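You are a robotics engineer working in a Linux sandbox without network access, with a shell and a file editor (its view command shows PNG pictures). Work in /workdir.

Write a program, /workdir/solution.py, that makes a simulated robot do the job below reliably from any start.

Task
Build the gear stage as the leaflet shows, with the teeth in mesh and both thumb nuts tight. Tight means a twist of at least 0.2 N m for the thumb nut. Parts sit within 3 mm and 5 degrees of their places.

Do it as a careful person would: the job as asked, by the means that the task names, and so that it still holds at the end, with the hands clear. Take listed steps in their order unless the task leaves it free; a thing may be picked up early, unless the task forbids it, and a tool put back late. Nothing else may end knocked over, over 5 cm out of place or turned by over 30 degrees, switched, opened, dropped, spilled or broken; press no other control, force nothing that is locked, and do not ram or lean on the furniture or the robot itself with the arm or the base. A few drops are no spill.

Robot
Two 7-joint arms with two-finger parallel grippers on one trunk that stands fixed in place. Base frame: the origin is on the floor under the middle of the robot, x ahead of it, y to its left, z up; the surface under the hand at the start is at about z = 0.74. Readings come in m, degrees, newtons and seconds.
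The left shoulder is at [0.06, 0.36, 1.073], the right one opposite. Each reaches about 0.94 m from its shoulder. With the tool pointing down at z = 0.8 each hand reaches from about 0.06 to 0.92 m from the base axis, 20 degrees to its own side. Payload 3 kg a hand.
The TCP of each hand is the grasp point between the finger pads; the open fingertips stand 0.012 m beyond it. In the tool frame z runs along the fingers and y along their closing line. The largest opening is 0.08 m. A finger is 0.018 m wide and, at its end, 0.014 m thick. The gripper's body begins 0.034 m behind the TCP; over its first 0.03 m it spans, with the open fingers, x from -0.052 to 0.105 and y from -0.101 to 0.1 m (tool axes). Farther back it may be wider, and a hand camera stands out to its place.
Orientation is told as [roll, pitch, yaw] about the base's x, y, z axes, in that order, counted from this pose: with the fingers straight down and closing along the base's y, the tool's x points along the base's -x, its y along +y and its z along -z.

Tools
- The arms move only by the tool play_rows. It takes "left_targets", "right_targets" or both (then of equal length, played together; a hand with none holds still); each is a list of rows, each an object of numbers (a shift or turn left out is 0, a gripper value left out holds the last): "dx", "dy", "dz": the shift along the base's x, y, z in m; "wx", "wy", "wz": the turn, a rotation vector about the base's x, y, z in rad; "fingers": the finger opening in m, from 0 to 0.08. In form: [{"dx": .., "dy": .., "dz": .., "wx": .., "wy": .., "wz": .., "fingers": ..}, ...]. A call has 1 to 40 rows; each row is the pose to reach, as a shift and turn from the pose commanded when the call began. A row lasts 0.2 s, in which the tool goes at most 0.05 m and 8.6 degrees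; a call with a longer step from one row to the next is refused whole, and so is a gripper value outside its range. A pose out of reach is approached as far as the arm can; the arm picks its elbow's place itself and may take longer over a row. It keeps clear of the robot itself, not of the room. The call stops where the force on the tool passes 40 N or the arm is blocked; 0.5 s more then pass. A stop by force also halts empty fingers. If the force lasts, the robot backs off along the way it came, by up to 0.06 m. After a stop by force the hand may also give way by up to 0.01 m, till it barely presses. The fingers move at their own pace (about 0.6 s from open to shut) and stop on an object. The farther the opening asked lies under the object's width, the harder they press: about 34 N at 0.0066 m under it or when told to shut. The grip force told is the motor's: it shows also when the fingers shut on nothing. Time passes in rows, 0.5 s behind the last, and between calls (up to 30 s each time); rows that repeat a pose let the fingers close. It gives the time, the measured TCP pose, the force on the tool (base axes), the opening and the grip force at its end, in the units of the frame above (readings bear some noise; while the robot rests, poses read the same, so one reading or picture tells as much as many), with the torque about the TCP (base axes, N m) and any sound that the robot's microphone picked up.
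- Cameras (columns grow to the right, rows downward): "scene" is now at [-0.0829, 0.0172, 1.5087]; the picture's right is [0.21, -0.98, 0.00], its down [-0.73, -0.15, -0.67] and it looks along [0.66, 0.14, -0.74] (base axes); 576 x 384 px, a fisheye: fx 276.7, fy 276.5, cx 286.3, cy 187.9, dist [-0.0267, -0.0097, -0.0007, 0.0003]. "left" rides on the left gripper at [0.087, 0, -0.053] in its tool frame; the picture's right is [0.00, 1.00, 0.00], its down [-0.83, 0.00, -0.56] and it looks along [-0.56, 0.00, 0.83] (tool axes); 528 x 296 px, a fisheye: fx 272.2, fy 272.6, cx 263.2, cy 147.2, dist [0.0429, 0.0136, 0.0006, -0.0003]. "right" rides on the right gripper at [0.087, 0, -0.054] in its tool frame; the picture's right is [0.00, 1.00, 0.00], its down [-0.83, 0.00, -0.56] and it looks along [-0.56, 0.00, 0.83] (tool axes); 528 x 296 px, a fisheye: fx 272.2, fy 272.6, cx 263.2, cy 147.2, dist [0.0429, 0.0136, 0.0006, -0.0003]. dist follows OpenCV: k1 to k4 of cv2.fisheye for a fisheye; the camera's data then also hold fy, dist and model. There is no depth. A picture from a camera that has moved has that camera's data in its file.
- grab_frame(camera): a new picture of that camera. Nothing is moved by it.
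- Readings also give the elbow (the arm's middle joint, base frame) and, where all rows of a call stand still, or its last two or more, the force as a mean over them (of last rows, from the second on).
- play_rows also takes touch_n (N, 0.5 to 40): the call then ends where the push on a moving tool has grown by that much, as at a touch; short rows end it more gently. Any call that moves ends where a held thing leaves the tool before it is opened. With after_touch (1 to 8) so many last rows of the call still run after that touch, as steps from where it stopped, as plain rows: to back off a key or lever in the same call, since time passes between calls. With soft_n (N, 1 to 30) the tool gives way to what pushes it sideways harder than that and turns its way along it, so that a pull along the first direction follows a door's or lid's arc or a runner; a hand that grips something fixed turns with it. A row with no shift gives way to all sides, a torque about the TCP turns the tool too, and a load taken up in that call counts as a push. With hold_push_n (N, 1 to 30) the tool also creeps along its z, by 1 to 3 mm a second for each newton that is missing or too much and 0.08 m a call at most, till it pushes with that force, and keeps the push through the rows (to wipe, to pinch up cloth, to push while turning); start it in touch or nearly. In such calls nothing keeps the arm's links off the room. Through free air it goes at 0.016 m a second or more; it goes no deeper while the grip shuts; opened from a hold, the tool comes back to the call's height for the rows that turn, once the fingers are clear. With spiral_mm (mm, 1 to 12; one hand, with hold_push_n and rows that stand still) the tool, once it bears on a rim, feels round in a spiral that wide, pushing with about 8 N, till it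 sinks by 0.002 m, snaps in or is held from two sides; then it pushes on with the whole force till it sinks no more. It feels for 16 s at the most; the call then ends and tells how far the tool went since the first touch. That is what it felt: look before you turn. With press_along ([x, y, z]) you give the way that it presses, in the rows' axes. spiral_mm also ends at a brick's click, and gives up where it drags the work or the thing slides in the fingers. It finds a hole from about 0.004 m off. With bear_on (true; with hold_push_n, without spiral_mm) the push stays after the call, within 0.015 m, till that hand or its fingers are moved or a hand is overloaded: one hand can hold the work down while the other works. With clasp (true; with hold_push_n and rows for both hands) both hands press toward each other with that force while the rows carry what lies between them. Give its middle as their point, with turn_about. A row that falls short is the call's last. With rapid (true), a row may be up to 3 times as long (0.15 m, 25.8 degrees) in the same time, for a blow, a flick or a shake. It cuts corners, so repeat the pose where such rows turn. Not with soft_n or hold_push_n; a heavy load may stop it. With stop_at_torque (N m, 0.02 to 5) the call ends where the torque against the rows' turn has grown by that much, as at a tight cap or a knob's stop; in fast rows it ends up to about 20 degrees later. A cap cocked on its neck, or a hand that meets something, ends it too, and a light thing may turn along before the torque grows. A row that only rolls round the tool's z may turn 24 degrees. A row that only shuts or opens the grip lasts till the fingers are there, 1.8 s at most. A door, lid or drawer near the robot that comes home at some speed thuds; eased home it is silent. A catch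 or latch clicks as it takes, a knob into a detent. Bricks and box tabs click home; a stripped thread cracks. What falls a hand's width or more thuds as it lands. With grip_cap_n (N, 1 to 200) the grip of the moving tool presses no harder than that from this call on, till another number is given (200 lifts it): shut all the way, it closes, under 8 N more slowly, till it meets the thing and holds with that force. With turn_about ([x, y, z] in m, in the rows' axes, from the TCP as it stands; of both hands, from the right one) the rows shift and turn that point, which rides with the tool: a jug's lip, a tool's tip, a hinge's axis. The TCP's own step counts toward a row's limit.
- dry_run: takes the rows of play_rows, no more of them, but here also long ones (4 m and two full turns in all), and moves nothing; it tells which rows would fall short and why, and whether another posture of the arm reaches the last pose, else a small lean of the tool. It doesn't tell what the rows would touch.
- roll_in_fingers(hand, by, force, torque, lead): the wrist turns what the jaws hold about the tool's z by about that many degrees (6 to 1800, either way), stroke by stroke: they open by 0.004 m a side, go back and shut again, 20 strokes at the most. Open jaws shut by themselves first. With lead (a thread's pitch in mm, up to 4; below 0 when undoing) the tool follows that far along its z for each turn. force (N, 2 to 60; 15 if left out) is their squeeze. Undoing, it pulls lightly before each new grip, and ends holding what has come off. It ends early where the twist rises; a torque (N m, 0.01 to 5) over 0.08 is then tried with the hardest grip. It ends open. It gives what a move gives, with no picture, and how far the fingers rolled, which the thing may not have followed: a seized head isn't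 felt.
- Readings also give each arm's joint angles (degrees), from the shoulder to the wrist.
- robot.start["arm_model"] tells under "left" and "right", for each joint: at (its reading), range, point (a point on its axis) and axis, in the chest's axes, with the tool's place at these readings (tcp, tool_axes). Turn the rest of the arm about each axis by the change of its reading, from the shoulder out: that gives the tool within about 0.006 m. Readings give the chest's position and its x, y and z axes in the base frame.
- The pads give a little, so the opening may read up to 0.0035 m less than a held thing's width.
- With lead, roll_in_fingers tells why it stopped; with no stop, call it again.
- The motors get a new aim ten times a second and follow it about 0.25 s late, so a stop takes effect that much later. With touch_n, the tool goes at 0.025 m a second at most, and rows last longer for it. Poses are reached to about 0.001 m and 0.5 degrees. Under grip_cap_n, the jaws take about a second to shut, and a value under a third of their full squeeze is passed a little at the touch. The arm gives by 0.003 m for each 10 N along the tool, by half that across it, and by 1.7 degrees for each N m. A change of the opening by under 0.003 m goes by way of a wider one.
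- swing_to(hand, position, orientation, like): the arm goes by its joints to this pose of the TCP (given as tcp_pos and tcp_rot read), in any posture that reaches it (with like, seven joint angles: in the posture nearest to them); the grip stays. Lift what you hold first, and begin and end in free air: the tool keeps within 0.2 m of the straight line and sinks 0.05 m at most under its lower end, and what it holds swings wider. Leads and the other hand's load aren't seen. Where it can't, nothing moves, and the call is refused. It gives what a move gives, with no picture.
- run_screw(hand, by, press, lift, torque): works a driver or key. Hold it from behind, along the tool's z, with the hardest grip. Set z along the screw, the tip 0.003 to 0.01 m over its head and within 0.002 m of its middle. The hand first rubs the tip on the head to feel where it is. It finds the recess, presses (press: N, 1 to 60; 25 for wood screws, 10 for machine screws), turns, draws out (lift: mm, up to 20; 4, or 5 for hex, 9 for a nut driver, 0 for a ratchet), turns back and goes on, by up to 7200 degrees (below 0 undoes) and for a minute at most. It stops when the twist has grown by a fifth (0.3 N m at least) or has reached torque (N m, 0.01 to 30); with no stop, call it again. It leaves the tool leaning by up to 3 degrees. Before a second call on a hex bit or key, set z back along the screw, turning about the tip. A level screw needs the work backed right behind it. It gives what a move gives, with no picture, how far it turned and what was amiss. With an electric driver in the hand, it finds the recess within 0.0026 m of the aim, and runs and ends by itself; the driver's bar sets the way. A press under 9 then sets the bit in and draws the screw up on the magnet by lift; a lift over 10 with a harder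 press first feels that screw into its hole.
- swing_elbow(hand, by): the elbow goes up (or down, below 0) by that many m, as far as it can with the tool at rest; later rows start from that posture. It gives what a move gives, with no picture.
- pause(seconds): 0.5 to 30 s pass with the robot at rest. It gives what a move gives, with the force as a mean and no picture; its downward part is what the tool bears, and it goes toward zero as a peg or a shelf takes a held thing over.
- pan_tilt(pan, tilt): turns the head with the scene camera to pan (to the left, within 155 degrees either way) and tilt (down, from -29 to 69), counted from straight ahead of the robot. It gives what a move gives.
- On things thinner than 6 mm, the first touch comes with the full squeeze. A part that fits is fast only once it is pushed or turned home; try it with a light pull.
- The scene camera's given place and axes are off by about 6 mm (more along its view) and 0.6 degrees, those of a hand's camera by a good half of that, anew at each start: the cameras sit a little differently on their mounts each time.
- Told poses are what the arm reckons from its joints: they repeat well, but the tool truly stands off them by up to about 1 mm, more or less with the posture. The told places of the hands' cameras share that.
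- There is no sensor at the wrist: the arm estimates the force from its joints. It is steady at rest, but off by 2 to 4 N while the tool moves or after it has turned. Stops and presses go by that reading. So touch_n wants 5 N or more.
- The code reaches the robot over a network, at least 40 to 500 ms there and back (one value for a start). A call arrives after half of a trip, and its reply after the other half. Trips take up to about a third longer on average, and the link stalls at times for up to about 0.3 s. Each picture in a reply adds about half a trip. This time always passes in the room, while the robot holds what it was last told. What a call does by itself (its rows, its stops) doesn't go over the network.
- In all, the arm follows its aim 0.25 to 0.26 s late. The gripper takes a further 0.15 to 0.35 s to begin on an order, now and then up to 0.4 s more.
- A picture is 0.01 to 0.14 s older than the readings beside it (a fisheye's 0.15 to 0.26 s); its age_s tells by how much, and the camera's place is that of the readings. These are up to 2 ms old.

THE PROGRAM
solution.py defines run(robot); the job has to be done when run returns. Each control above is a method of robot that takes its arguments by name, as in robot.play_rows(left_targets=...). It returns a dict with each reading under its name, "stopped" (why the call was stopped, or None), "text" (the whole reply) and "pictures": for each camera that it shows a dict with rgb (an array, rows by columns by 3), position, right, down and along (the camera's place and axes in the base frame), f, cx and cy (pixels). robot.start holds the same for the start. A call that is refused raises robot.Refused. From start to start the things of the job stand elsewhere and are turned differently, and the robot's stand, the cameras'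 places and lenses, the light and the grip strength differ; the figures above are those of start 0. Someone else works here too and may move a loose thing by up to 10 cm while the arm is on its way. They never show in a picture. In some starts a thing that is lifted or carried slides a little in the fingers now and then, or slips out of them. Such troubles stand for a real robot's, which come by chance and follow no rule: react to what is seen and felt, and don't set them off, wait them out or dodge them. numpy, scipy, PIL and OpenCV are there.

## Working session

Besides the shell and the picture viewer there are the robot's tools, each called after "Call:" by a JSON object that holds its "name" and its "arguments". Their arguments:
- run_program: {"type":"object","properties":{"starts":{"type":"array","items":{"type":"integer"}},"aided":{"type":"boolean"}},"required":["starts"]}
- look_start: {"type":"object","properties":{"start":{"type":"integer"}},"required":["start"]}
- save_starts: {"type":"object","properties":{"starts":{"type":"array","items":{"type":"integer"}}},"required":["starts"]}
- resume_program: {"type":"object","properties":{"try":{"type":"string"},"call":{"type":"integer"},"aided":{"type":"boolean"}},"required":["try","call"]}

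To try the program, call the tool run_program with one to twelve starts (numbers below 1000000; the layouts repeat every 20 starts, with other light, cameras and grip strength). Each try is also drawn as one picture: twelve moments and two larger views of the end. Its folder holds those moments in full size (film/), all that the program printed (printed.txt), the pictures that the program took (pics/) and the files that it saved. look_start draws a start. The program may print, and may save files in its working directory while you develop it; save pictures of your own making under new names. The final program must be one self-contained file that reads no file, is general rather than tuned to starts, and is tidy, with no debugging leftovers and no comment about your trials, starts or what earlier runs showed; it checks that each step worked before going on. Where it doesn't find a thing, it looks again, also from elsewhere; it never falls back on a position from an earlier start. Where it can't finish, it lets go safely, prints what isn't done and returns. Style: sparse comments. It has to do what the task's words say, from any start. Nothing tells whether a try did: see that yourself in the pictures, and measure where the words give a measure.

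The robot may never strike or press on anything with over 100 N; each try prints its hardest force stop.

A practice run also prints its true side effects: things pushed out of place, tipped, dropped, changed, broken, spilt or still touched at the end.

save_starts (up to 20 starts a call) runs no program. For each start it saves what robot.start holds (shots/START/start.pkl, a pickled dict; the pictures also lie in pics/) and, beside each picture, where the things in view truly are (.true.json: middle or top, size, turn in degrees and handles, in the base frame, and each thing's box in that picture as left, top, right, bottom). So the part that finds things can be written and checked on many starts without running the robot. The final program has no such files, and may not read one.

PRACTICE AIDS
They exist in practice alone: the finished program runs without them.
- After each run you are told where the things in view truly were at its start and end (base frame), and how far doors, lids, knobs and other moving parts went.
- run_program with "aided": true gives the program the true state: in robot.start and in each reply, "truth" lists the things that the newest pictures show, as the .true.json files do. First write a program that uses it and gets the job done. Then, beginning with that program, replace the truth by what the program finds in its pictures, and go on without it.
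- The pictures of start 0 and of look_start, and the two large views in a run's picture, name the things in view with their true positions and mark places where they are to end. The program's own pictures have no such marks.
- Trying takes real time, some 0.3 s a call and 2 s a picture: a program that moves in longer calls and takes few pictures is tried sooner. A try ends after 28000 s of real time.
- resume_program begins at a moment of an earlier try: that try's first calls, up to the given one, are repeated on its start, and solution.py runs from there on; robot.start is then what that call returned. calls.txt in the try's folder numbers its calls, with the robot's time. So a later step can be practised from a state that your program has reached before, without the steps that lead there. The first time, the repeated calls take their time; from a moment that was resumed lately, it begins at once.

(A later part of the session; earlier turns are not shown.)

```bash
cd /workdir && cat src/c_view.py src/d_kit.py
```

```text
class View:
    """A hand camera's picture, straightened, with the direction of its edges as doubled angles."""

    FOCAL, SIZE = 300.0, (840, 480)
    CENTRE = np.array(SIZE) / 2

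    def __init__(self, picture, eye, tcp, opening):
        axes = np.column_stack([picture[k] for k in ("right", "down", "along")])
        self.eye, self.tool = eye, Frame(tcp, Rotation.from_matrix(axes @ eye.told.axes.T).as_matrix())
        self.image = cv2.remap(picture["rgb"], *eye.maps, cv2.INTER_CUBIC, borderMode=cv2.BORDER_REPLICATE)
        self.seen = eye.inside & ~self.cover(eye.mount.inverse(), finger_hulls(opening), 4)
        self.open, self.fields = self.seen, {}

    def without(self, solids):
        """This view with the known things blanked out."""
        rest = copy.copy(self)
        rest.seen = self.seen & ~self.cover(self.camera.inverse(), [s.corners() for s in solids], 1)
        rest.fields = {0: self.field(0) * rest.seen[..., None]}
        return rest

    @property
    def camera(self):
        return self.tool.times(self.eye.mount)

    def pixels(self, local):
        return local[..., :2] / np.maximum(local[..., 2:], 0.01) * self.FOCAL + self.CENTRE

    def cover(self, frame, hulls, grow=0):
        """The pixels that convex sets of points hide; the frame leads from their axes to the camera's."""
        mask = np.zeros(self.SIZE[::-1], np.uint8)
        for points in hulls:
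            local = frame.out(points)
            if (local[:, 2] > 0.01).sum() > 2:
                outline = cv2.convexHull(np.round(self.pixels(local[local[:, 2] > 0.01])).astype(np.int32))
                cv2.fillConvexPoly(mask, outline, 1)
        return cv2.dilate(mask, np.ones((2 * grow + 1,) * 2, np.uint8)) > 0

    def field(self, blur):
        if blur not in self.fields:
            self.fields[blur] = cv2.GaussianBlur(self.field(0), (0, 0), blur) if blur else self.edges()
        return self.fields[blur]

    def colour(self, name):
        """Three layers: where the picture has that colour, where it counts, and where it shows the room."""
        if name not in self.fields:
            smooth = cv2.GaussianBlur(np.float32(self.image), (0, 0), 1.0)
            tint = np.log((smooth + 8) / (smooth[..., 1:2] + 8))
            tests = zip((tint[..., 0], tint[..., 2], smooth[..., 1]), COLOURS[name])
            match = np.all([(low <= value) & (value <= high) for value, (low, high) in tests], 0)
            self.fields[name] = cv2.GaussianBlur(np.float32(np.dstack([match & self.seen, self.seen, self.open])), (0, 0), 1.0)
        return self.fields[name]

    def clutter(self):
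        """Where strong edges of many directions lie close together, as they do on a small part."""
        if "clutter" not in self.fields:
            strong = cv2.GaussianBlur(self.field(0) * np.clip(self.field(0)[..., 2:3] / 0.2 - 1.3, 0, 1), (0, 0), 6)
            self.fields["clutter"] = strong[..., 2] - 0.9 * np.hypot(strong[..., 0], strong[..., 1])
        return self.fields["clutter"]

    def at(self, image, points):
        return lookup(image, self.pixels(self.camera.into(points)))

    def edges(self):
        def slopes(blur):
            smooth = cv2.GaussianBlur(np.float32(self.image), (0, 0), blur)
            return cv2.Scharr(smooth, -1, 1, 0) / 32, cv2.Scharr(smooth, -1, 0, 1) / 32

        gx, gy = slopes(0.8)
        xx, yy, xy = (gx * gx).sum(2), (gy * gy).sum(2), (gx * gy).sum(2)
        peak = cv2.GaussianBlur(cv2.dilate(xx + yy, np.ones((3, 3))), (0, 0), 1.0)
        shading = sum((g * g).sum(2) for g in slopes(3.0))
        grain = NOISE * np.median((xx + yy)[self.eye.inside]) + FLOOR
        scale = self.seen * np.clip(1 - SOFT * shading / (peak + 1e-6), 0, 1) / (peak + grain)
        return np.float32(np.dstack([(yy - xx) * scale, -2 * xy * scale, (xx + yy) * scale, self.seen]))


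NOISE, FLOOR, SOFT = 6.0, 3.0, 1.0


class Eye:
    """A hand camera's lens, and its mount in the tool frame as told and as found."""

    def __init__(self, picture):
        self.told = self.mount = Frame(CAMERA_PLACE, Rotation.from_euler("xz", (-34.2, 90), degrees=True).as_matrix())
        lens = np.array([[picture["f"], 0, picture["cx"]], [0, picture["fy"], picture["cy"]], [0, 0, 1]])
        plain = np.array([[View.FOCAL, 0, View.CENTRE[0]], [0, View.FOCAL, View.CENTRE[1]], [0, 0, 1]])
        self.maps = cv2.fisheye.initUndistortRectifyMap(lens, np.array(picture["dist"], float), np.eye(3), plain,
                                                        View.SIZE, cv2.CV_32FC1)
        height, width = picture["rgb"].shape[:2]
        self.inside = (np.abs(self.maps[0] - width / 2) < width / 2 - 3) & (np.abs(self.maps[1] - height / 2) < height / 2 - 3)


def finger_hulls(opening):
    a = opening / 2
    tip = corners((-0.009, a, -0.01), (0.009, a + 0.0145, 0.012))
    root = np.vstack([corners((-0.0105, a + 0.002, -0.012), (0.0105, a + 0.017, 0.0)),
                      corners((-0.0105, a + 0.006, -0.037), (0.0105, a + 0.03, -0.03))])
    return [points * (1, side, 1) for points in (tip, root) for side in (1, -1)]


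def corners(low, high):
    return np.array(list(itertools.product(*zip(low, high))), float)


def lookup(image, pixels):
    return cv2.remap(image, np.float32(pixels), None, cv2.INTER_LINEAR)


MIX=1.0
PLAIN, ROUND, TOOTHED = range(3)


class Outline:
    """Short pieces of a thing's edges, each between two faces; a fold in a round wall shows only as its contour."""

    def __init__(self, *pieces, disc=None, balance=0.0):
        self.disc, self.balance = disc, balance
        self.middle, self.along, self.first, self.second, self.sort = (np.float32(np.concatenate(c)) for c in zip(*pieces))
        self.length = 0.5 * np.linalg.norm(self.along[self.sort != ROUND], axis=1).sum()

    def shown(self, eye):
        """Which pieces each eye sees; the disc (radius, height) hides what lies behind it."""
        first, second = (eye @ n.T > (n * self.middle).sum(1) for n in (self.first, self.second))
        shown = np.where(self.sort == ROUND, first ^ second, first | second)
        if self.disc:
            x, y, z = self.middle.T
            share = (self.disc[1] - z) / (eye[:, 2:] - z + 1e-9)
            shown &= (share < 0) | (np.hypot(x + share * (eye[:, :1] - x), y + share * (eye[:, 1:2] - y)) > self.disc[0])
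        return shown

    def thinned(self, stride):
        return Outline([c[::stride] for c in (self.middle, self.along * stride, self.first, self.second, self.sort)], disc=self.disc, balance=self.balance)

    def agreement(self, view, frames, blur, camera=None):
        """For each frame, the length in pixels of the edges that the view bears out, and of all it should show."""
        local = (camera or view.camera).inverse().times(frames)
        axes, eye = np.float32(local.axes.swapaxes(1, 2)), np.float32(local.inverse().pos)
        middle, along = self.middle @ axes + np.float32(local.pos[:, None]), self.along @ axes
        depth = np.maximum(middle[..., 2], 0.01)
        x, y = middle[..., 0] / depth, middle[..., 1] / depth
        dx, dy = along[..., 0] - x * along[..., 2], along[..., 1] - y * along[..., 2]
        found = lookup(view.field(blur), np.dstack([x, y]) * np.float32(view.FOCAL) + np.float32(view.CENTRE))
        square = dx * dx + dy * dy + 1e-12
        length = self.shown(eye) * np.sqrt(square) * (view.FOCAL / depth)
        cos, sin = (dx * dx - dy * dy) / square, 2 * dx * dy / square
        match = found[..., 0] * cos + found[..., 1] * sin
        if blur > 1 and TOOTHED in self.sort:
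            mixed = found[..., 2] - np.hypot(found[..., 0], found[..., 1])
            match = np.where(self.sort == TOOTHED, 0.5 * match + MIX * mixed, match)
        return [part.sum(1) - self.balance * np.hypot((part * cos).sum(1), (part * sin).sum(1))
                for part in (length * match, length * found[..., 3])]


def loop(polygon, z, face, outward=1, piece=0.004, sort=PLAIN):
    """The edge where a level face (facing up for 1, down for -1) meets the wall round an anticlockwise polygon."""
    a = np.column_stack([polygon, np.full(len(polygon), z)])
    side = np.roll(a, -1, 0) - a
    count = np.ceil(np.linalg.norm(side, axis=1) / piece).astype(int)
    index = np.repeat(np.arange(len(a)), count)
    share = np.concatenate([(np.arange(n) + 0.5) / n for n in count])[:, None]
    middle, along = a[index] + side[index] * share, side[index] / count[index, None]
    wall = unit(middle * (1, 1, 0)) if sort == TOOTHED else unit(np.cross(along, UP))
    flat = np.tile(UP * face, (len(index), 1))
    return middle, along, flat, wall if outward > 0 else flat, np.full(len(index), sort)


def contour(radius, bottom, top, xy=(0, 0), sides=20, piece=0.005):
    count = int(np.ceil((top - bottom) / piece))
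    angle, z = (g.ravel() for g in np.meshgrid(np.arange(sides) * 2 * np.pi / sides, (np.arange(count) + 0.5) / count))
    spoke = [np.column_stack([np.cos(angle + d), np.sin(angle + d), 0 * angle]) for d in (0, np.pi / sides, -np.pi / sides)]
    middle = spoke[0] * radius + np.column_stack([0 * z + xy[0], 0 * z + xy[1], bottom + z * (top - bottom)])
    return middle, np.tile(UP * (top - bottom) / count, (len(z), 1)), spoke[1], spoke[2], np.full(len(z), ROUND)


def circle(radius, xy=(0, 0), sides=20):
    angle = np.arange(sides) * 2 * np.pi / sides
    return np.column_stack([np.cos(angle), np.sin(angle)]) * radius / np.cos(np.pi / sides) + xy


def rectangle(half, xy=(0, 0)):
    return np.array([(1, 1), (-1, 1), (-1, -1), (1, -1)]) * half[:2] + xy


def climb(score, spread, rounds=25, crowd=48, start=None):
    """The parameters with the best score, found by an evolution strategy that adapts its covariance."""
    spread = np.asarray(spread, float)
    random = np.random.default_rng(1)
    mean, shape = np.zeros(len(spread)) if start is None else np.array(start, float), np.eye(len(spread))
    weights = np.log(crowd // 4 + 0.5) - np.log(np.arange(1, crowd // 4 + 1))
    weights /= weights.sum()
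    for _ in range(rounds):
        steps = random.standard_normal((crowd // 2, len(spread))) @ np.linalg.cholesky(shape).T
        steps = np.vstack([steps, -steps])
        best = steps[np.argsort(-score(mean + steps * spread))[:len(weights)]]
        mean = mean + weights @ best * spread
        shape = 0.6 * shape + 0.4 * (best.T * weights) @ best + 1e-12 * np.eye(len(spread))
    return mean, float(score(mean[None])[0])


PLATE_EDGES = [loop(rectangle((0.042, 0.1084)), PLATE_TOP, 1, piece=0.008),
               loop(rectangle((0.0076, 0.0192), (-0.0318, 0.0435)), PLATE_TOP, 1),
               loop(rectangle((0.1345, 0.3145), (BOARD_X, 0)), BOARD_TOP, 1, piece=0.03)]
BUSH_EDGES = [piece for y in AXLES.values() for piece in (loop(circle(0.0111, (0, y)), BUSH_TOP - 0.0003, 1),
                                                          contour(0.0111, PLATE_TOP + 0.003, BUSH_TOP, (0, y)))]
KIT_OUTLINE = Outline(*PLATE_EDGES, *BUSH_EDGES)


def sharpen(score, spread, blurs=(4, 1.5, 0), rounds=14, crowd=48):
    """Climbs on ever sharper edges; score takes the parameters and the blur."""
    best, value, spread = None, 0.0, np.array(spread, float)
    for blur in blurs:
        best, value = climb(lambda p: score(p, blur), spread, rounds * (1 if blur else 2), crowd, best)
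        spread *= 0.35
    return best, value


def calibrate(views, kit):
    """Sets the mount of the camera that took the views; returns the kit as its arm sees it, and the score."""
    eye, spread = views[0].eye, np.array([0.004] * 3 + [0.007] * 3 + [0.003, 0.003, 0, 0, 0, 0.01])

    def score(p, blur):
        mounts, kits = eye.told.nudged(p[:, :6]), kit.nudged(p[:, 6:])
        found, due = np.sum([KIT_OUTLINE.agreement(v, kits, blur, v.tool.times(mounts)) for v in views], 0)
        return found / (due + 200) - 1e-4 * ((p[:, :6] / spread[:6]) ** 2).sum(1)

    best, value = sharpen(score, spread, rounds=20, crowd=64)
    eye.mount = eye.told.nudged(best[:6])
    return kit.nudged(best[6:]), value
```

```bash
cd /workdir && cat src/e_parts.py src/f_hand.py
```

```text
def teeth(radius, count):
    spoke = (np.arange(count) + 0.5 * (count > 14)) * 2 * np.pi / count
    tooth = np.array([(radius - 0.0044, -0.0016), (radius - 0.0004, -0.0008), (radius - 0.0004, 0.0008), (radius - 0.0044, 0.0016)])
    return np.vstack([tooth @ turn(UP * a)[:2, :2].T for a in spoke])


KNURL=0.5
def outline_of(kind):
    if kind == "bar":
        holes = [circle(0.0044 if y in STUDS else 0.0053, (0, y), 12) for y in (*STUDS, *AXLES.values())]
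        return Outline(*[loop(rectangle(BAR_HALF), face * BAR_HALF[2], face, piece=0.007) for face in (1, -1)],
                       *[loop(hole, face * BAR_HALF[2], face, outward=-1) for hole in holes for face in (1, -1)])
    tiers, bore = SHAPES[kind]
    pieces = []
    for radius, bottom, top, count in tiers:
        rim = teeth(radius, count) if count else circle(radius)
        pieces += [loop(rim, top, 1, piece=0.006, sort=TOOTHED if count else PLAIN), loop(rim, bottom, -1, piece=0.006, sort=TOOTHED if count else PLAIN)]
        pieces += [] if count else [contour(radius, bottom, top)]
    for z, face in ((tiers[0][1], -1), (tiers[-1][2], 1)) if bore else ():
        middle, along, *faces = loop(circle(bore, sides=14), z, face, outward=-1)
        pieces.append((middle, along * (3 if kind == "nut" else 1.5), *faces))
    if kind == "nut":
        middle, along, first, second, _ = contour(*tiers[-1][:3], sides=16, piece=0.006)
        pieces.append((middle, along * KNURL, first, first, np.zeros(len(middle))))
    radius, bottom, top, count = max(tiers)
    return Outline(*pieces, disc=(radius - (0.0045 if count else 0.0005), (bottom + top) / 2) if len(tiers) > 1 else None, balance=0.8 * (bore > 0))


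def core_of(kind):
    """Points within a part, whose pixels have its colour from whatever side it is seen."""
    if kind == "bar":
        return np.array([(x, y, 0) for x in (-0.009, 0.009) for y in np.linspace(-0.1, 0.1, 8)])
    if kind == "pin":
        return np.outer(np.linspace(-0.025, 0.025, 8), UP)
    radius, bottom, top, _ = max(SHAPES[kind][0])
    return np.column_stack([circle(0.68 * radius, sides=10), (bottom + top) / 2 + (top - bottom) * np.tile([0.2, -0.2], 5)])


def rim_of(kind):
    """Points on which a part may rest."""
    if kind == "bar":
        return box_skin(-np.array(BAR_HALF), BAR_HALF, 0.008)
    rings = [(r * 0.97, z) for r, bottom, top, _ in SHAPES[kind][0] for z in np.linspace(bottom, top, 2 + int((top - bottom) / 0.015))]
    rings += [(r * share, z) for r, z in (rings[0], rings[-1]) for share in ((0.6, 0.2) if r > 0.02 else (0.45,) if r > 0.01 else ())]
    return np.array([(*xy, z) for r, z in rings for xy in circle(r, sides=int(6 + 450 * r))])


KINDS = (*SHAPES, "bar")
OUTLINES, CORES, RIMS = ({kind: make(kind) for kind in KINDS} for make in (outline_of, core_of, rim_of))
SKETCHES = {kind: outline.thinned(3) for kind, outline in OUTLINES.items()}


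def likeness(kind, views, frames, blur):
    """How well the views bear out a part at each of the frames, by its edges and its colour."""
    found, due = np.sum([(SKETCHES if blur > 1.5 else OUTLINES)[kind].agreement(v, frames, blur) for v in views], 0)
    tints = [v.at(v.colour(kind), frames.out(CORES[kind])).mean(1) for v in views]
    usual = sum(t[:, 2] * v.FOCAL / np.linalg.norm(frames.pos - v.camera.pos, axis=1) for t, v in zip(tints, views))
    tint, seen, _ = sum(tints).T
    return found / np.sqrt((due + 20) * (usual * OUTLINES[kind].length + 20)) - 0.4 * np.maximum(0.75 - tint / (seen + 0.1), 0)


class Relief:
    """The heights of the known things over the table, to tell where a part can rest."""

    CELL, HALF = 0.002, 300

    def __init__(self, kit, solids):
        self.kit, heights = kit, np.zeros((2 * self.HALF + 1,) * 2, np.float32)
        for solid in solids:
            points = kit.into(solid.corners())
            outline = cv2.convexHull(np.round(points[:, :2] / self.CELL + self.HALF).astype(np.int32))
            heights = np.maximum(heights, cv2.fillConvexPoly(np.zeros_like(heights), outline, float(points[:, 2].max())))
        self.heights = np.dstack([cv2.erode(heights, np.ones((3, 3))), cv2.dilate(heights, np.ones((3, 3)))])

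    def under(self, points):
        """The least and the greatest height close to each point."""
        cells = np.clip(np.round(self.kit.into(points)[..., :2] / self.CELL) + self.HALF, 0, 2 * self.HALF).astype(int)
        return self.heights[cells[..., 1], cells[..., 0]] + self.kit.pos[2]

    def settle(self, kind, frames):
        rim = frames.out(RIMS[kind])
        frames.pos[:, 2] += (self.under(rim)[..., 0] - rim[..., 2]).max(1)

    def unrest(self, kind, frames):
        """How far a part at each frame sinks into something, or lacks support on some side of its middle."""
        rim = frames.out(RIMS[kind])
        gaps = rim[..., 2:] - self.under(rim)
        on_side = (rim - frames.pos[:, None])[..., :2] @ circle(1.0, sides=8).T > -0.003
        return np.maximum(-gaps[..., 0].min(1), np.where(on_side, gaps[..., 1:], 1.0).min(1).max(1))


def postures(kind):
    """Axes for the ways in which a part may lie."""
    if kind == "bar":
        return yawed(np.arange(0, 180, 4))
    tiers = SHAPES[kind][0]
    leans = (0, 14, 32, 52, 70, 90) + ((110, 128, 148, 166, 180) if len(tiers) > 1 else ())
    around = 36 if kind == "pin" else 18
    turns = [(lean, b) for lean in leans for b in np.linspace(0, 360, 1 + int(around * np.sin(np.radians(lean)) ** 0.6), False)]
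    return Rotation.from_euler("yz", turns, degrees=True).as_matrix()


def moved(frame, p):
    """Frames shifted by p[:3], tipped by p[3:5] and spun by p[5], the turns about their own axes."""
    return Frame(frame.pos + p[..., :3], frame.axes @ turn(p[..., 3:6] * (1, 1, 0)) @ turn(p[..., 3:6] * UP))


def polish(kind, score, shift, tip):
    """Climbs to the best shift, tip and spin of a part, trying every phase of its teeth on the way."""
    counts = [count for *_, count in SHAPES.get(kind, [[]])[0] if count]
    spread = np.array([*np.broadcast_to(shift, 3), *np.broadcast_to(tip, 2), 0.02 * (kind == "bar")])
    best, _ = climb(lambda p: score(p, 1.5), spread, 8)
    if counts:
        spread[5] = 0.7 / max(counts)
        crowd = best + np.random.default_rng(1).standard_normal((300, 6)) * spread * 0.35
        crowd[:, 5] = np.linspace(0, 2 * np.pi / min(counts), len(crowd))
        best = crowd[score(crowd, 0).argmax()]
    return climb(lambda p: score(p, 0), spread * 0.4, 16, start=best)


def refine(kind, views, frame, relief):
    def score(p, blur):
        frames = moved(frame, p)
        return likeness(kind, views, frames, blur) - 20 * np.maximum(relief.unrest(kind, frames) - 0.0012, 0)

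    best, value = polish(kind, score, 0.002, min(0.15, 0.002 / np.linalg.norm(RIMS[kind], axis=1).max()))
    return value, moved(frame, best)


def showing(views, points):
    return [v for v in views if v.at(np.uint8(v.open), points[None]).any()]


def search(kind, views, relief, spots, most=6):
    """The likeliest places of a part near the spots (x, y), as (score, frame), the best first."""
    points = np.column_stack([spots, np.zeros(len(spots))])
    points[:, 2] = relief.under(points)[:, 0] + 0.007
    ring = np.column_stack([circle(0.7 * np.abs(CORES[kind][:, 0]).max() + 0.002, sides=8), np.zeros(8)])
    tint, seen, _ = sum(v.at(v.colour(kind), points + ring[:, None]).mean(0) for v in views).T
    busy = sum(v.at(v.clutter(), points + ring[:, None]).mean(0) for v in views) / (seen + 0.1)
    busy *= (seen > 0.6) & (tint > 0.4 * seen)
    points = points[busy > max(0.02, np.sort(busy)[-900:][0])]
    axes, tried, size = postures(kind), [], np.linalg.norm(RIMS[kind], axis=1).max()
    for chunk in np.array_split(points, len(points) * len(axes) // 4000 + 1) if len(points) else ():
        frames = Frame(np.repeat(chunk, len(axes), 0), np.tile(axes, (len(chunk), 1, 1)))
        relief.settle(kind, frames)
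        frames, near = frames[relief.unrest(kind, frames) < 0.003 + 0.1 * size], showing(views, chunk)
        tried += [(likeness(kind, near, frames, 2), frames.pos, frames.axes)] if near and len(frames.pos) else []
    if not tried:
        return []
    scores, pos, axes = (np.concatenate(c) for c in zip(*tried))
    lean = np.digitize(np.degrees(np.arccos(np.clip(axes[:, 2, 2], -1, 1))), (5, 40, 80, 100, 140))
    found, reach = [], max(0.013, 0.8 * size)
    while len(found) < most and scores.max() > 0.03:
        here = np.linalg.norm(pos - pos[scores.argmax()], axis=1) < reach
        firsts = [np.where(here & (lean == c), scores, -1).argmax() for c in np.unique(lean[here])]
        near = showing(views, pos[None, scores.argmax()])
        fits = [refine(kind, near, Frame(pos[i], axes[i]), relief) for i in firsts if near and scores[i] > 0.3 * scores.max()]
        found.append(max(fits, key=lambda fit: fit[0], default=(0.0, None)))
        scores[here] = -1
    return sorted((fit for fit in found if fit[0] > 0), key=lambda fit: -fit[0])


def grid(middle, half, step=0.004):
    x, y = np.meshgrid(*(np.arange(-h, h + step / 2, step) for h in np.broadcast_to(half, 2)))
    return np.column_stack([x.ravel(), y.ravel()]) + middle[:2]


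class Trouble(Exception):
    """A step did not go as it should."""


class Hand:
    """One arm, with the pose last commanded: a position and (roll, pitch, yaw), the yaw not wrapped."""

    def __init__(self, robot, side):
        self.robot, self.side, self.reply = robot, side, robot.start
        self.sign = 1 if side == "left" else -1
        model = robot.start["arm_model"][side]
        self.shoulder = np.array(model["point"][0]) + robot.start["chest position"]
        self.wrist_range = model["range"][6]
        self.pos, self.angles = None, np.zeros(3)
        self.fingers = self.read("opening")
        self.mount = np.zeros(6)
        self.resync()

    def read(self, name):
        return self.reply[f"{self.side}_{name}"]

    @property
    def measured(self):
        return Frame(self.read("tcp_pos"), tool_axes(self.read("tcp_rot")))

    def azimuth(self, pos):
        return np.degrees(np.arctan2(pos[1] - self.shoulder[1], pos[0] - self.shoulder[0]))

    def resync(self):
        self.pos, self.angles = np.array(self.read("tcp_pos")), np.array(self.read("tcp_rot"))
        by_wrist = self.azimuth(self.pos) + self.sign * self.read("joint angles")[6]
        self.angles[2] += 360 * round((by_wrist - self.angles[2]) / 360)

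    def yaw_range(self, pos, spare=15):
        low, high = sorted(self.azimuth(pos) + self.sign * np.array(self.wrist_range))
        return low + spare, high - spare

    def yaw_at(self, pos, yaw, spare=15):
        """The given yaw, wrapped so that the wrist allows it there, or None."""
        low, high = self.yaw_range(pos, spare)
        yaw = low + (yaw - low) % 360
        return yaw if yaw <= high else None

    def reaches(self, pos, angles=(0, 0, 0)):
        wrist = np.asarray(pos) - 0.21 * tool_axes(angles)[:, 2] - self.shoulder
        return 0.21 < np.hypot(np.hypot(*wrist[:2]) - 0.088, wrist[2]) < 0.695

    def play(self, poses, fingers=None, **options):
        """Plays poses as rows; tells whether they all ran."""
        for first in range(0, len(poses), 20):
            batch, start, rows = poses[first:first + 20], tool_axes(self.angles), []
            for pos, angles in batch:
                spin = Rotation.from_matrix(tool_axes(angles) @ start.T).as_rotvec()
                rows.append(dict(zip(("dx", "dy", "dz", "wx", "wy", "wz"), map(float, (*(pos - self.pos), *spin)))))
                if fingers is not None:
                    rows[-1]["fingers"] = self.fingers = float(np.clip(fingers, 0, 0.08))
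            self.reply = self.robot.play_rows(**{f"{self.side}_targets": rows}, **options)
            stopped = self.reply["stopped"] or ("out of reach" in self.reply["text"] and "out of reach")
            if stopped and "row's line" in stopped and "touch_n" in options:
                way = unit(batch[-1][0] - self.pos)
                self.pos = self.pos + way * ((self.measured.pos - self.pos) @ way)
            elif stopped or "hold_push_n" in options or "soft_n" in options:
                self.resync()
            else:
                self.pos, self.angles = batch[-1]
            if stopped:
                return False
        return True

    def go(self, pos=None, angles=None, fingers=None, step=0.04, via=(), **options):
        poses, here = [], (self.pos, self.angles)
        for there in (*via, (pos, angles)):
            there = [np.array(old if new is None else new, float) for old, new in zip(here, there)]
            poses += between(here, there, step)
            here = there
        return self.play(poses, fingers, **options)

    def grip(self, opening):
        self.play([(self.pos, self.angles)], opening)
        return self.read("opening")


def between(a, b, step, degrees=8.0):
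    count = int(max(1, np.ceil(np.linalg.norm(b[0] - a[0]) / step), np.ceil(np.abs(b[1] - a[1]).sum() / degrees)))
    return [(a[0] + (b[0] - a[0]) * f, a[1] + (b[1] - a[1]) * f) for f in np.arange(1, count + 1) / count]


def route(hand, pos, angles, solids, back, cargo=(), height=0.89):
    """Corner poses of a free way: up, across (drawn back from the leaflet if need be) and down."""
    skin = np.vstack([COARSE_BODY, finger_skin(0.0, 0.08)[::3], *cargo])
    start, goal = (hand.pos, hand.angles), (np.array(pos, float), np.array(angles, float))

    def raised(pose, z, retreat=0.0):
        return np.append(pose[0][:2], max(pose[0][2], z)) + retreat * back, pose[1]

    def room(corners):
        poses = [p for a, b in zip(corners, corners[1:]) for p in between(a, b, 0.025, 12)]
        if not all(hand.reaches(*p) for p in poses[:-1]):
            return -1.0
        return min(clearance(Frame(p, tool_axes(a)).out(skin), solids, 0.02) for p, a in poses)

    best, best_room = None, -np.inf
    pulls = sorted(itertools.product((0.0, 0.07, 0.15, 0.25), repeat=2), key=sum)
    for z, (first, last) in itertools.product((height, 1.06), pulls):
        corners = [raised(start, z), raised(start, z, first), raised(goal, z, last), raised(goal, z)]
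        corners = [c for i, c in enumerate(corners) if i == 0 or not same_pose(c, corners[i - 1])]
        have = room(corners) if len(corners) > 1 else 1.0
        if have > best_room:
            best, best_room = corners, have
        if have >= min(0.015, room([corners[0]] * 2), room([corners[-1]] * 2)) - 0.001 and have > 0:
            break
    corners = [start, *best, goal]
    return [c for i, c in enumerate(corners) if i and not same_pose(c, corners[i - 1])] or [goal]


def same_pose(a, b):
    return np.allclose(a[0], b[0], atol=1e-5) and np.allclose(a[1], b[1], atol=1e-3)
```

```bash
cd /workdir && cat dev.py both.sh calall.py evalclose.py evalsurvey.py
```

```text
import glob,pickle,time,sys,os,json
src=''.join(open(f).read() for f in sorted(glob.glob('/workdir/src/*.py')))
exec(compile(src,'ALL','exec'),globals())
np.set_printoptions(precision=2,suppress=True,linewidth=160)
DIRS={int(d.split('start')[1]):d for d in sorted(glob.glob('/workdir/runs/008_*')+glob.glob('/workdir/runs/009_*')+glob.glob('/workdir/runs/010_*'))}
NAMES={'brass pinion':'pinion','thumb nut':'nut','axle pin':'pin','bridge bar':'bar'}
class Log:
    def __init__(s,k,mounts=True):
        s.k=k; s.L=pickle.load(open(DIRS[k]+'/log.pkl','rb')); s.eyes={}; s.c={}
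        for n,side,p,t,r in s.L: s.eyes.setdefault(side,None); s.eyes[side]=s.eyes[side] or Eye(p)
        s.truth={}
        for n,side,p,t,r in s.L:
            for o in t or []:
                if o['name'] in('gear plate','gear stage leaflet'): s.truth.setdefault(o['name'],o)
        s.kit=Frame(s.truth['gear plate']['centre'][:2]+[0.74])
        lf=s.truth['gear stage leaflet']; A=yawed(lf['yaw']+90); s.leaf=Frame(np.array(lf['centre'][:2]+[0.74])-0.0965*A[:,0],A)
        s.kits={}
        f='/workdir/tmp/cal%d.pkl'%k
        if mounts and os.path.exists(f):
            for side,(m,kit) in pickle.load(open(f,'rb')).items(): s.eyes[side].mount=Frame(*m); s.kits[side]=Frame(*kit)
    def view(s,i):
        if i not in s.c:
            n,side,p,t,r=s.L[i]; v=View(p,s.eyes[side],r[side+'_tcp_pos'],r[side+'_opening']); v.name,v.side,v.truth,v.r,v.p=n,side,t,r,p; s.c[i]=v
        return s.c[i]
    def views(s,pre,side=None): return [s.view(i) for i,l in enumerate(s.L) if l[0].startswith(pre) and side in(None,l[1])]
def draw(v,items,centre=None,half=None,z=3,camera=None):
    cam=camera or v.camera
    im=cv2.resize(v.image,None,fx=z,fy=z,interpolation=cv2.INTER_CUBIC)
    for o,f,*col in items:
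        loc=cam.inverse().times(f); e=loc.inverse().pos
        sh=o.shown(e[None])[0]
        for u in (v.pixels(loc.out(o.middle[sh]))+0.5)*z-0.5:
            if np.abs(u).max()<1e4: cv2.circle(im,tuple(np.round(u*8).astype(int)),8 if z>1 else 4,col[0] if col else (0,255,0),-1,cv2.LINE_AA,3)
    if centre is not None:
        c=(v.pixels(cam.into(centre))*z).astype(int); h=int(round(half*z)); im=cv2.copyMakeBorder(im,h,h,h,h,0); c=np.clip(c,0,np.array(v.SIZE)*z-2).astype(int); im=im[c[1]:c[1]+2*h,c[0]:c[0]+2*h]
    return np.ascontiguousarray(im[::-1,::-1])
def sheet(ims,cols,f='/workdir/tmp/a.png'):
    ims=list(ims)
    while len(ims)%cols: ims.append(ims[0]*0)
    cv2.imwrite(f,np.vstack([np.hstack(ims[i:i+cols]) for i in range(0,len(ims),cols)])[...,::-1])
def label(im,t): return cv2.putText(im,t,(3,14),0,0.45,(255,255,0),1,cv2.LINE_AA)
def ortho(v,frame,z,x0,x1,y0,y1,res):
    xs=np.arange(x1,x0,-res); ys=np.arange(y1,y0,-res)
    X=np.stack(np.broadcast_arrays(xs[:,None],ys[None,:],z),-1)
    uv=np.float32(v.pixels(v.camera.into(frame.out(X))))
    return cv2.remap(v.image,uv,None,cv2.INTER_CUBIC), lookup(v.field(0),uv)[...,3]
def gridded(im,x0,x1,y0,y1,res,step=0.01):
    o=im.copy()
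    for x in np.arange(np.ceil(x0/step),np.floor(x1/step)+1):
        r=int(round((x1-x*step)/res)); cv2.line(o,(0,r),(im.shape[1],r),(0,255,0),1); cv2.putText(im,'%d'%round(x*step*1e3),(2,r-2),0,0.4,(255,255,0))
    for y in np.arange(np.ceil(y0/step),np.floor(y1/step)+1):
        c=int(round((y1-y*step)/res)); cv2.line(o,(c,0),(c,im.shape[0]),(0,255,0),1); cv2.putText(im,'%d'%round(y*step*1e3),(c+2,12),0,0.4,(255,255,0))
    return cv2.addWeighted(im,.8,o,.2,0)
def true_frame(t,kit=None):
    return Frame(t['centre'],yawed(t['yaw']))
def scenery(G,kit,pins=False):
    return fixture_solids(kit)+ground_solids(kit)[1:]+solids_of('bar',Frame(kit.out([BAR_X,0,0.025])))+[Cylinder(kit,xy,0.005,0,0.067) for xy in HOLDERS]
def tilt_of(kind,f):
    a=angle_between(f.axis,UP); return a if 'gear' in kind or kind=='nut' else min(a,180-a)
#!/bin/bash
export OMP_NUM_THREADS=1 OPENBLAS_NUM_THREADS=1
(time python3 "$@" 20 21 22 23 24 25 26 27 28 29) > /tmp/o1 2>&1 &
python3 "$@" 30 31 32 33 34 35 36 37 38 39 > /tmp/o2 2>&1; wait; cat /tmp/o1 /tmp/o2 | grep -v '^$\|^user\|^sys'
from dev import *
for k in sorted(DIRS):
    G=Log(k,False); out=[]
    for side in('left','right'):
        G.kits[side],s=calibrate(G.views(('cal','mid'),side),G.kit.nudged([0.002,-0.002,0,0,0,0.01])); e=G.eyes[side]
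        out+=[(e.mount.pos-e.told.pos)*1e3,np.degrees(Rotation.from_matrix(e.mount.axes@e.told.axes.T).as_rotvec()),(G.kits[side].pos-G.kit.pos)[:2]*1e3,round(G.kits[side].yaw,2),round(s,2)]
    print(k,*out)
    pickle.dump({s:((G.eyes[s].mount.pos,G.eyes[s].mount.axes),(G.kits[s].pos,G.kits[s].axes)) for s in G.kits},open('tmp/cal%d.pkl'%G.k,'wb'))
from dev import *
ks=[int(a) for a in sys.argv[2:]] or sorted(DIRS); pres=sys.argv[1]
res=[]
for k in ks:
    G=Log(k)
    for n,side,p,tr,r in G.L:
        if not n.startswith('A '): continue
        name=' '.join(n.split()[1:-2]); kind=NAMES.get(name,name); xy=np.array(n.split()[-2:],float)
        vs=G.views(tuple(a+n[1:] for a in pres),side); kit=G.kits[side]
        T=[[t for t in v.truth if t['name']==name and np.linalg.norm(t['centre'][:2]-xy)<0.002] for v in vs]
        if not all(T): continue
        t=T[0][0]; rel=Relief(kit,scenery(G,kit)); t0=time.time()
        f=search(kind,vs,rel,grid(xy+[0.003,-0.002],0.02,0.003),2); dt=time.time()-t0
        if not f: print(k,n,'NONE'); continue
        s,fr=f[0]; err=(fr.pos-t['centre']-(kit.pos-G.kit.pos))*1e3; tl=tilt_of(kind,fr); tt=t['tilt'] if 'gear' in kind or kind=='nut' else min(t['tilt'],180-t['tilt'])
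        other=''
        if 'spacer' in kind:
            o=search('short spacer' if 'long' in kind else 'long spacer',vs,rel,grid(xy,0.02,0.003),1); other=o[0][0] if o else 0
        res.append((kind,s,*err,tl-tt,f[1][0] if len(f)>1 else 0,dt,other or 0))
        if np.abs(err*[1,1,.7]).max()>1.5 or abs(tl-tt)>5 or s<0.3 or (other and other>s-0.05): print(k,n,side[0],len(vs),'score %.2f'%s,err,'tilt %.0f/%d'%(tl,tt),other)
for kind in SHAPES:
    a=np.array([r[1:] for r in res if r[0]==kind])
    if len(a): print('%-13s'%kind,len(a),'score',np.percentile(a[:,0],[0,10,50]),'err mean',a[:,1:5].mean(0),'sd',a[:,1:5].std(0),'2nd',a[:,5].max().round(2),'t',a[:,6].mean().round(1),'rival',a[:,7].max().round(2))
from dev import *
ks=[int(a) for a in sys.argv[1:]]
res=[]
for k in ks:
    G=Log(k); kit=G.kits['left']; vs=G.views('mid')
    solids=scenery(G,kit); spots=grid(kit.out([0.07,0,0]),(0.27,0.5))
    l=G.leaf.into(np.column_stack([spots,0*spots[:,0]])); spots=spots[(l[:,0]<-0.005)|(np.abs(l[:,1])>0.215)]
    T={}
    for v in vs:
        for t in v.truth: T[t['name'],tuple(t['centre'])]=t
    line=[]
    for kind in ('output gear','double gear','pinion','long spacer','short spacer','nut'):
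        t0=time.time(); rel=Relief(kit,solids); vm=[v.without(solids[1:len(fixture_solids(kit))]+solids[len(fixture_solids(kit))+1:]+prints(kit)+leaflet_solids(G.leaf)[:1]) for v in vs]; f=search(kind,vm,rel,spots,4); dt=time.time()-t0
        fam=[t for t in T.values() if NAMES.get(t['name'],t['name']).split()[-1]==kind.split()[-1] and ('gear' not in kind or t['name']==kind)]
        false=[(s,fr) for s,fr in f if not any(np.linalg.norm(fr.pos-t['centre'])<0.02 for t in fam)]
        for t in fam:
            if NAMES.get(t['name'],t['name'])!=kind: continue
            hit=[(s,fr) for s,fr in f if np.linalg.norm(fr.pos-t['centre'])<0.012]
            s=hit[0][0] if hit else 0; fs=false[0][0] if false else 0
            res.append((kind,s,fs,dt,np.linalg.norm(hit[0][1].pos-t['centre'])*1e3 if hit else 99))
            if s<fs+0.05 or s<0.2: print(k,kind,kit.into(t['centre']),t['tilt'],'views',len(showing(vs,np.array([t['centre']]))),'s %.2f false %.2f'%(s,fs),kit.into(false[0][1].pos)*1e3 if false else '')
            if hit: solids=solids+solids_of(kind,hit[0][1])
for kind in SHAPES:
    a=np.array([r[1:] for r in res if r[0]==kind])
    if len(a): print('%-13s'%kind,len(a),'score',np.percentile(a[:,0],[0,10,50]),'false',np.percentile(a[:,1],[50,90,100]),'t',a[:,2].mean().round(1),'err',np.percentile(a[:,3],[50,90]))
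```

```bash
cd /workdir && cat collect.py && ls runs && ls runs/010* | head -30 && ./both.sh evalclose.py AC
```

```text
import pickle,time
def run(robot):
    H={s:Hand(robot,s) for s in ('left','right')}; log=[]; known={}
    def note(truth):
        for t in truth or []:
            if t['name'] in ('gear plate','gear stage leaflet'): known[t['name']]=t
            else:
                for k,o in list(known.items()):
                    if o['name']==t['name'] and np.linalg.norm(np.subtract(o['centre'],t['centre']))<0.012: del known[k]
                known[t['name'],tuple(t['centre'])]=t
    def snap(h,name):
        r=robot.grab_frame(camera=h.side); note(r.get('truth'))
        log.append((name,h.side,r['pictures'][h.side],r.get('truth'),{k:v for k,v in h.reply.items() if k not in('pictures','text')}))
    note(robot.start['truth'])
    for h in H.values(): h.go([0.42,0.25*h.sign,1.1],[0,5,0])
    for h in H.values(): snap(h,'high')
    kit=Frame(known['gear plate']['centre'][:2]+[0.74]); lf=known['gear stage leaflet']
    A=yawed(lf['yaw']+90); leaf=Frame(np.array(lf['centre'][:2]+[0.74])-0.0965*A[:,0],A)
    solids=leaflet_solids(leaf); back=-A[:,0]
    def travel(h,p,a,f=None):
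        w=route(h,p,a,solids,back); ok=h.go(*w[-1],via=w[:-1],fingers=f)
        if not ok: print('STOP',h.reply['stopped'])
    def park(h): travel(h,[0.38,0.52*h.sign,1.0],[0,0,0])
    for h in H.values(): park(h)
    for h in H.values():
        s=h.sign
        for k,(x,y,pt) in enumerate(((-0.06,0.27,12),(0.12,0.27,0),(0.12 if s>0 else -0.06,0.0,0 if s>0 else 12))):
            p=kit.out([x,y*s,0.21])
            travel(h,p,[0,pt,0]); snap(h,'mid%d'%k)
        for k,(yaw,z) in enumerate(((-30,0.13),(45,0.15),(120,0.13),(195,0.15))):
            travel(h,kit.out([0,0,z]),[0,0,-s*yaw]); snap(h,'cal%d'%k)
        parts=[t for t in known.values() if t['name'] not in ('gear plate','gear stage leaflet','gear kit board','axle pin','bridge bar') and (t['centre'][1]-kit.pos[1])*s>0]
        for i,t in enumerate(parts):
            p=np.array(t['centre'][:2]+[0.85 if np.linalg.norm(np.subtract(t['centre'],kit.pos)[:2])<0.16 else 0.835])
            if np.hypot(*(p-h.shoulder)[:2])<0.325: p[0]+=0.05
            def room(p,yaw): return clearance(Frame(p,tool_axes([0,0,yaw])).out(BODY),solids)
            ys=[y for y in (0,-s*45,-s*90,s*45,-s*135,-s*180) if room(p,y)>0.01 and h.yaw_at(p,y) is not None]
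            if not ys: p[2]=0.88; p[0]-=0.04; ys=[0]
            y0=ys[0]
            travel(h,p,[0,0,y0]); snap(h,'A %s %.3f %.3f'%(t['name'],*t['centre'][:2]))
            q=p+yawed(y0)@[0.05,0,0.0]
            if room(q,y0)<0.01 or not h.reaches(q): q=p+yawed(y0)@[-0.05,0,0]
            q[2]=max(q[2],0.85)
            travel(h,q,[0,0,y0]); snap(h,'B %s %.3f %.3f'%(t['name'],*t['centre'][:2]))
            far=[y for y in ys if 40<abs(y-y0)<100]
            if far:
                travel(h,p,[0,0,max(far,key=lambda y:abs(y-y0))]); snap(h,'C %s %.3f %.3f'%(t['name'],*t['centre'][:2]))
        park(h)
    for h in H.values():
        s=h.sign
        if s>0:
            for k,y in enumerate((-0.042,0,0.042)):
                p=kit.out([*HOLDERS[k],0.062])
                travel(h,p+[0,0,0.06],[0,0,-90],0.03)
                if k==0: snap(h,'pins')
                h.go(p,step=0.02); o1=h.grip(0); travel(h,kit.out([0,y,0.10]),[0,0,-90]); o2=h.read('opening'); snap(h,'heldpin%d'%k)
                tr=[(t['centre'],t['tilt']) for t in log[-1][3] if t['name']=='axle pin' and t['centre'][2]>0.80]+[(None,99)]
                ok=h.go(kit.out([0,y,0.075]),touch_n=8,step=0.005); (h.pos[2]>0.8172 or abs(o1-o2)>0.0003 or tr[0][1]!=0 or abs(tr[0][0][2]-0.816)>0.0012) and print('pin',k,o1,o2,tr,round(h.pos[2],4)); h.grip(0.03)
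            travel(h,kit.out([0,0,0.15]),[0,0,-90],0.08); snap(h,'pinsin')

        allp=[t for t in known.values() if t['name'] not in ('gear plate','gear stage leaflet','gear kit board','axle pin','bridge bar')]
        parts=[t for t in allp if (t['centre'][1]-kit.pos[1])*s>0 and t['tilt']==0]
        np.random.default_rng(int(abs(h.reply['t'])*10)).shuffle(parts)
        for t in parts[:2]:
            kind=t['name'].replace('thumb ','').replace('brass ',''); tiers=SHAPES[kind][0]; w=2*tiers[-1][0]
            z=t['foot_top_z'][0]+(0.0135 if len(tiers)==1 else 0.0235)+(0.004 if kind=='long spacer' else 0)
            p=np.array(t['centre'][:2]+[z])
            obs=solids+([] if z>0.76 and t['foot_top_z'][0]>0.745 else ground_solids(kit)[1:])+fixture_solids(kit)+[Cylinder(kit,(0,y),0.005,0,PIN_TOP) for y in AXLES.values()]+solids_of('bar',Frame(kit.out([BAR_X,0,0.025])))
            for o in allp:
                if o is not t: obs+=[Cylinder(Frame(o['centre']),(0,0),o['size'][0]/2+0.002,-0.012,0.012)]
            sk=np.vstack([BODY,finger_skin(w,w+0.016)])
            ys=[y for y in (-s*90,0,-s*45,s*45,-s*135,-s*180) if h.yaw_at(p,y) is not None and min(clearance(Frame(p+[0,0,dz],tool_axes([0,0,y])).out(sk),obs) for dz in (0,0.04,0.08,0.12))>0.004]
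            if not ys or np.hypot(*(p-h.shoulder)[:2])<0.32: continue
            y=ys[0]; travel(h,np.append(p[:2],0.86),[0,0,y],w+0.016); snap(h,'pre %s %.3f %.3f'%(t['name'],*t['centre'][:2]))
            now=[o for o in log[-1][3] if o['name']==t['name'] and np.linalg.norm(np.subtract(o['centre'],t['centre']))<0.002]
            if not now: print('moved',t['name'],t['centre']); continue
            h.go(p,step=0.02); o1=h.grip(0)
            travel(h,kit.out([0,0,0.112+(z-t['foot_top_z'][0]-0.0135)]),[0,0,-s*90]); snap(h,'held %s %.4f'%(t['name'],z-t['centre'][2]))
            o2=h.read('opening'); cur=min([o for o in log[-1][3] if o['name']==t['name']] or [t],key=lambda o:np.linalg.norm(o['centre']-h.pos))
            off=np.array(cur['centre'])-h.pos+[0,0,z-t['centre'][2]]
            if np.abs(off).max()>0.0016 or cur['tilt']>1 or abs(o1-o2)>0.0005: print('held',t['name'],o1,o2,off.round(4),cur['tilt'],h.reply['text'].split('\n')[-1])
            travel(h,np.append(p[:2],0.86),[0,0,y]); h.go(p+[0,0,0.012],step=0.02); h.go(p,touch_n=8); h.grip(w+0.016); h.go(p+[0,0,0.1])
        park(h)
    pickle.dump(log,open('log.pkl','wb'))
002_start1
004_start0
005_start0
006_start5
007_start5
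008_start20
008_start22
009_start21
009_start23
009_start24
009_start25
009_start26
009_start27
009_start28
009_start29
009_start30
010_start31
010_start32
010_start33
010_start34
010_start35
010_start36
010_start37
010_start38
010_start39
runs/010_start31:
calls.txt
film
film.png
log.pkl
pics
printed.txt
solution.py

runs/010_start32:
calls.txt
film
film.png
log.pkl
pics
printed.txt
solution.py

runs/010_start33:
calls.txt
film
film.png
log.pkl
pics
printed.txt
solution.py

runs/010_start34:
calls.txt
film
25 A brass pinion 0.691 0.282 l 1 score 0.44 [-1.2   2.02 -0.93] tilt 0/0 
25 A short spacer 0.482 -0.127 r 2 score 0.44 [-0.21 -0.3   1.34] tilt 5/0 0.26935371129894686
26 A brass pinion 0.420 0.193 l 2 score 0.41 [ 1.45  0.65 -0.73] tilt 27/34 
26 A long spacer 0.674 -0.028 l 2 score 0.49 [ 2.08  2.43 -1.86] tilt 88/90 0.35495707959945455
pinion        10 score [0.31 0.4  0.47] err mean [ 0.    0.17 -0.52 -0.18] sd [0.66 0.69 0.3  2.19] 2nd 0.19 t 0.4 rival 0.0
double gear   10 score [0.34 0.45 0.51] err mean [0.1  0.17 0.33 0.05] sd [0.43 0.49 0.5  0.29] 2nd 0.07 t 1.6 rival 0.0
output gear   10 score [0.42 0.43 0.47] err mean [-0.13 -0.02 -0.3   0.4 ] sd [0.3  0.32 0.68 0.41] 2nd 0.05 t 1.2 rival 0.0
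short spacer  20 score [0.38 0.43 0.51] err mean [ 0.    0.07 -0.42  1.93] sd [0.49 0.36 0.85 1.16] 2nd 0.21 t 0.3 rival 0.4
long spacer   10 score [0.49 0.5  0.64] err mean [ 0.29  0.05 -0.92  1.14] sd [0.66 0.86 0.43 1.22] 2nd 0.0 t 0.3 rival 0.35
nut           20 score [0.32 0.4  0.44] err mean [ 0.11  0.01 -0.69  0.56] sd [0.32 0.32 0.58 1.36] 2nd 0.45 t 0.8 rival 0.0
real	1m4.360s
36 A long spacer 0.393 0.356 l 2 score 0.58 [ 0.79 -1.69 -2.87] tilt 1/0 0.2854162662707403
38 A thumb nut 0.640 -0.245 r 2 score 0.28 [ 0.19  0.4  -0.24] tilt 7/0 
pinion        10 score [0.41 0.43 0.48] err mean [-0.01  0.14 -0.29  0.67] sd [0.39 0.32 0.4  0.43] 2nd 0.16 t 0.4 rival 0.0
double gear   10 score [0.48 0.5  0.53] err mean [-0.07  0.2  -0.13  0.17] sd [0.35 0.43 0.4  0.24] 2nd 0.08 t 1.7 rival 0.0
output gear   10 score [0.41 0.44 0.48] err mean [-0.17  0.16 -0.03  0.4 ] sd [0.28 0.37 0.74 0.35] 2nd 0.06 t 1.2 rival 0.0
short spacer  20 score [0.42 0.47 0.51] err mean [ 0.02  0.11 -0.3   1.57] sd [0.36 0.4  0.57 0.71] 2nd 0.0 t 0.3 rival 0.34
long spacer   9 score [0.56 0.58 0.63] err mean [ 0.12 -0.07 -1.08  0.9 ] sd [0.36 0.63 0.73 1.31] 2nd 0.15 t 0.3 rival 0.45
nut           20 score [0.28 0.36 0.44] err mean [ 0.08  0.12 -0.38  1.3 ] sd [0.38 0.46 0.49 1.88] 2nd 0.35 t 0.7 rival 0.0
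```

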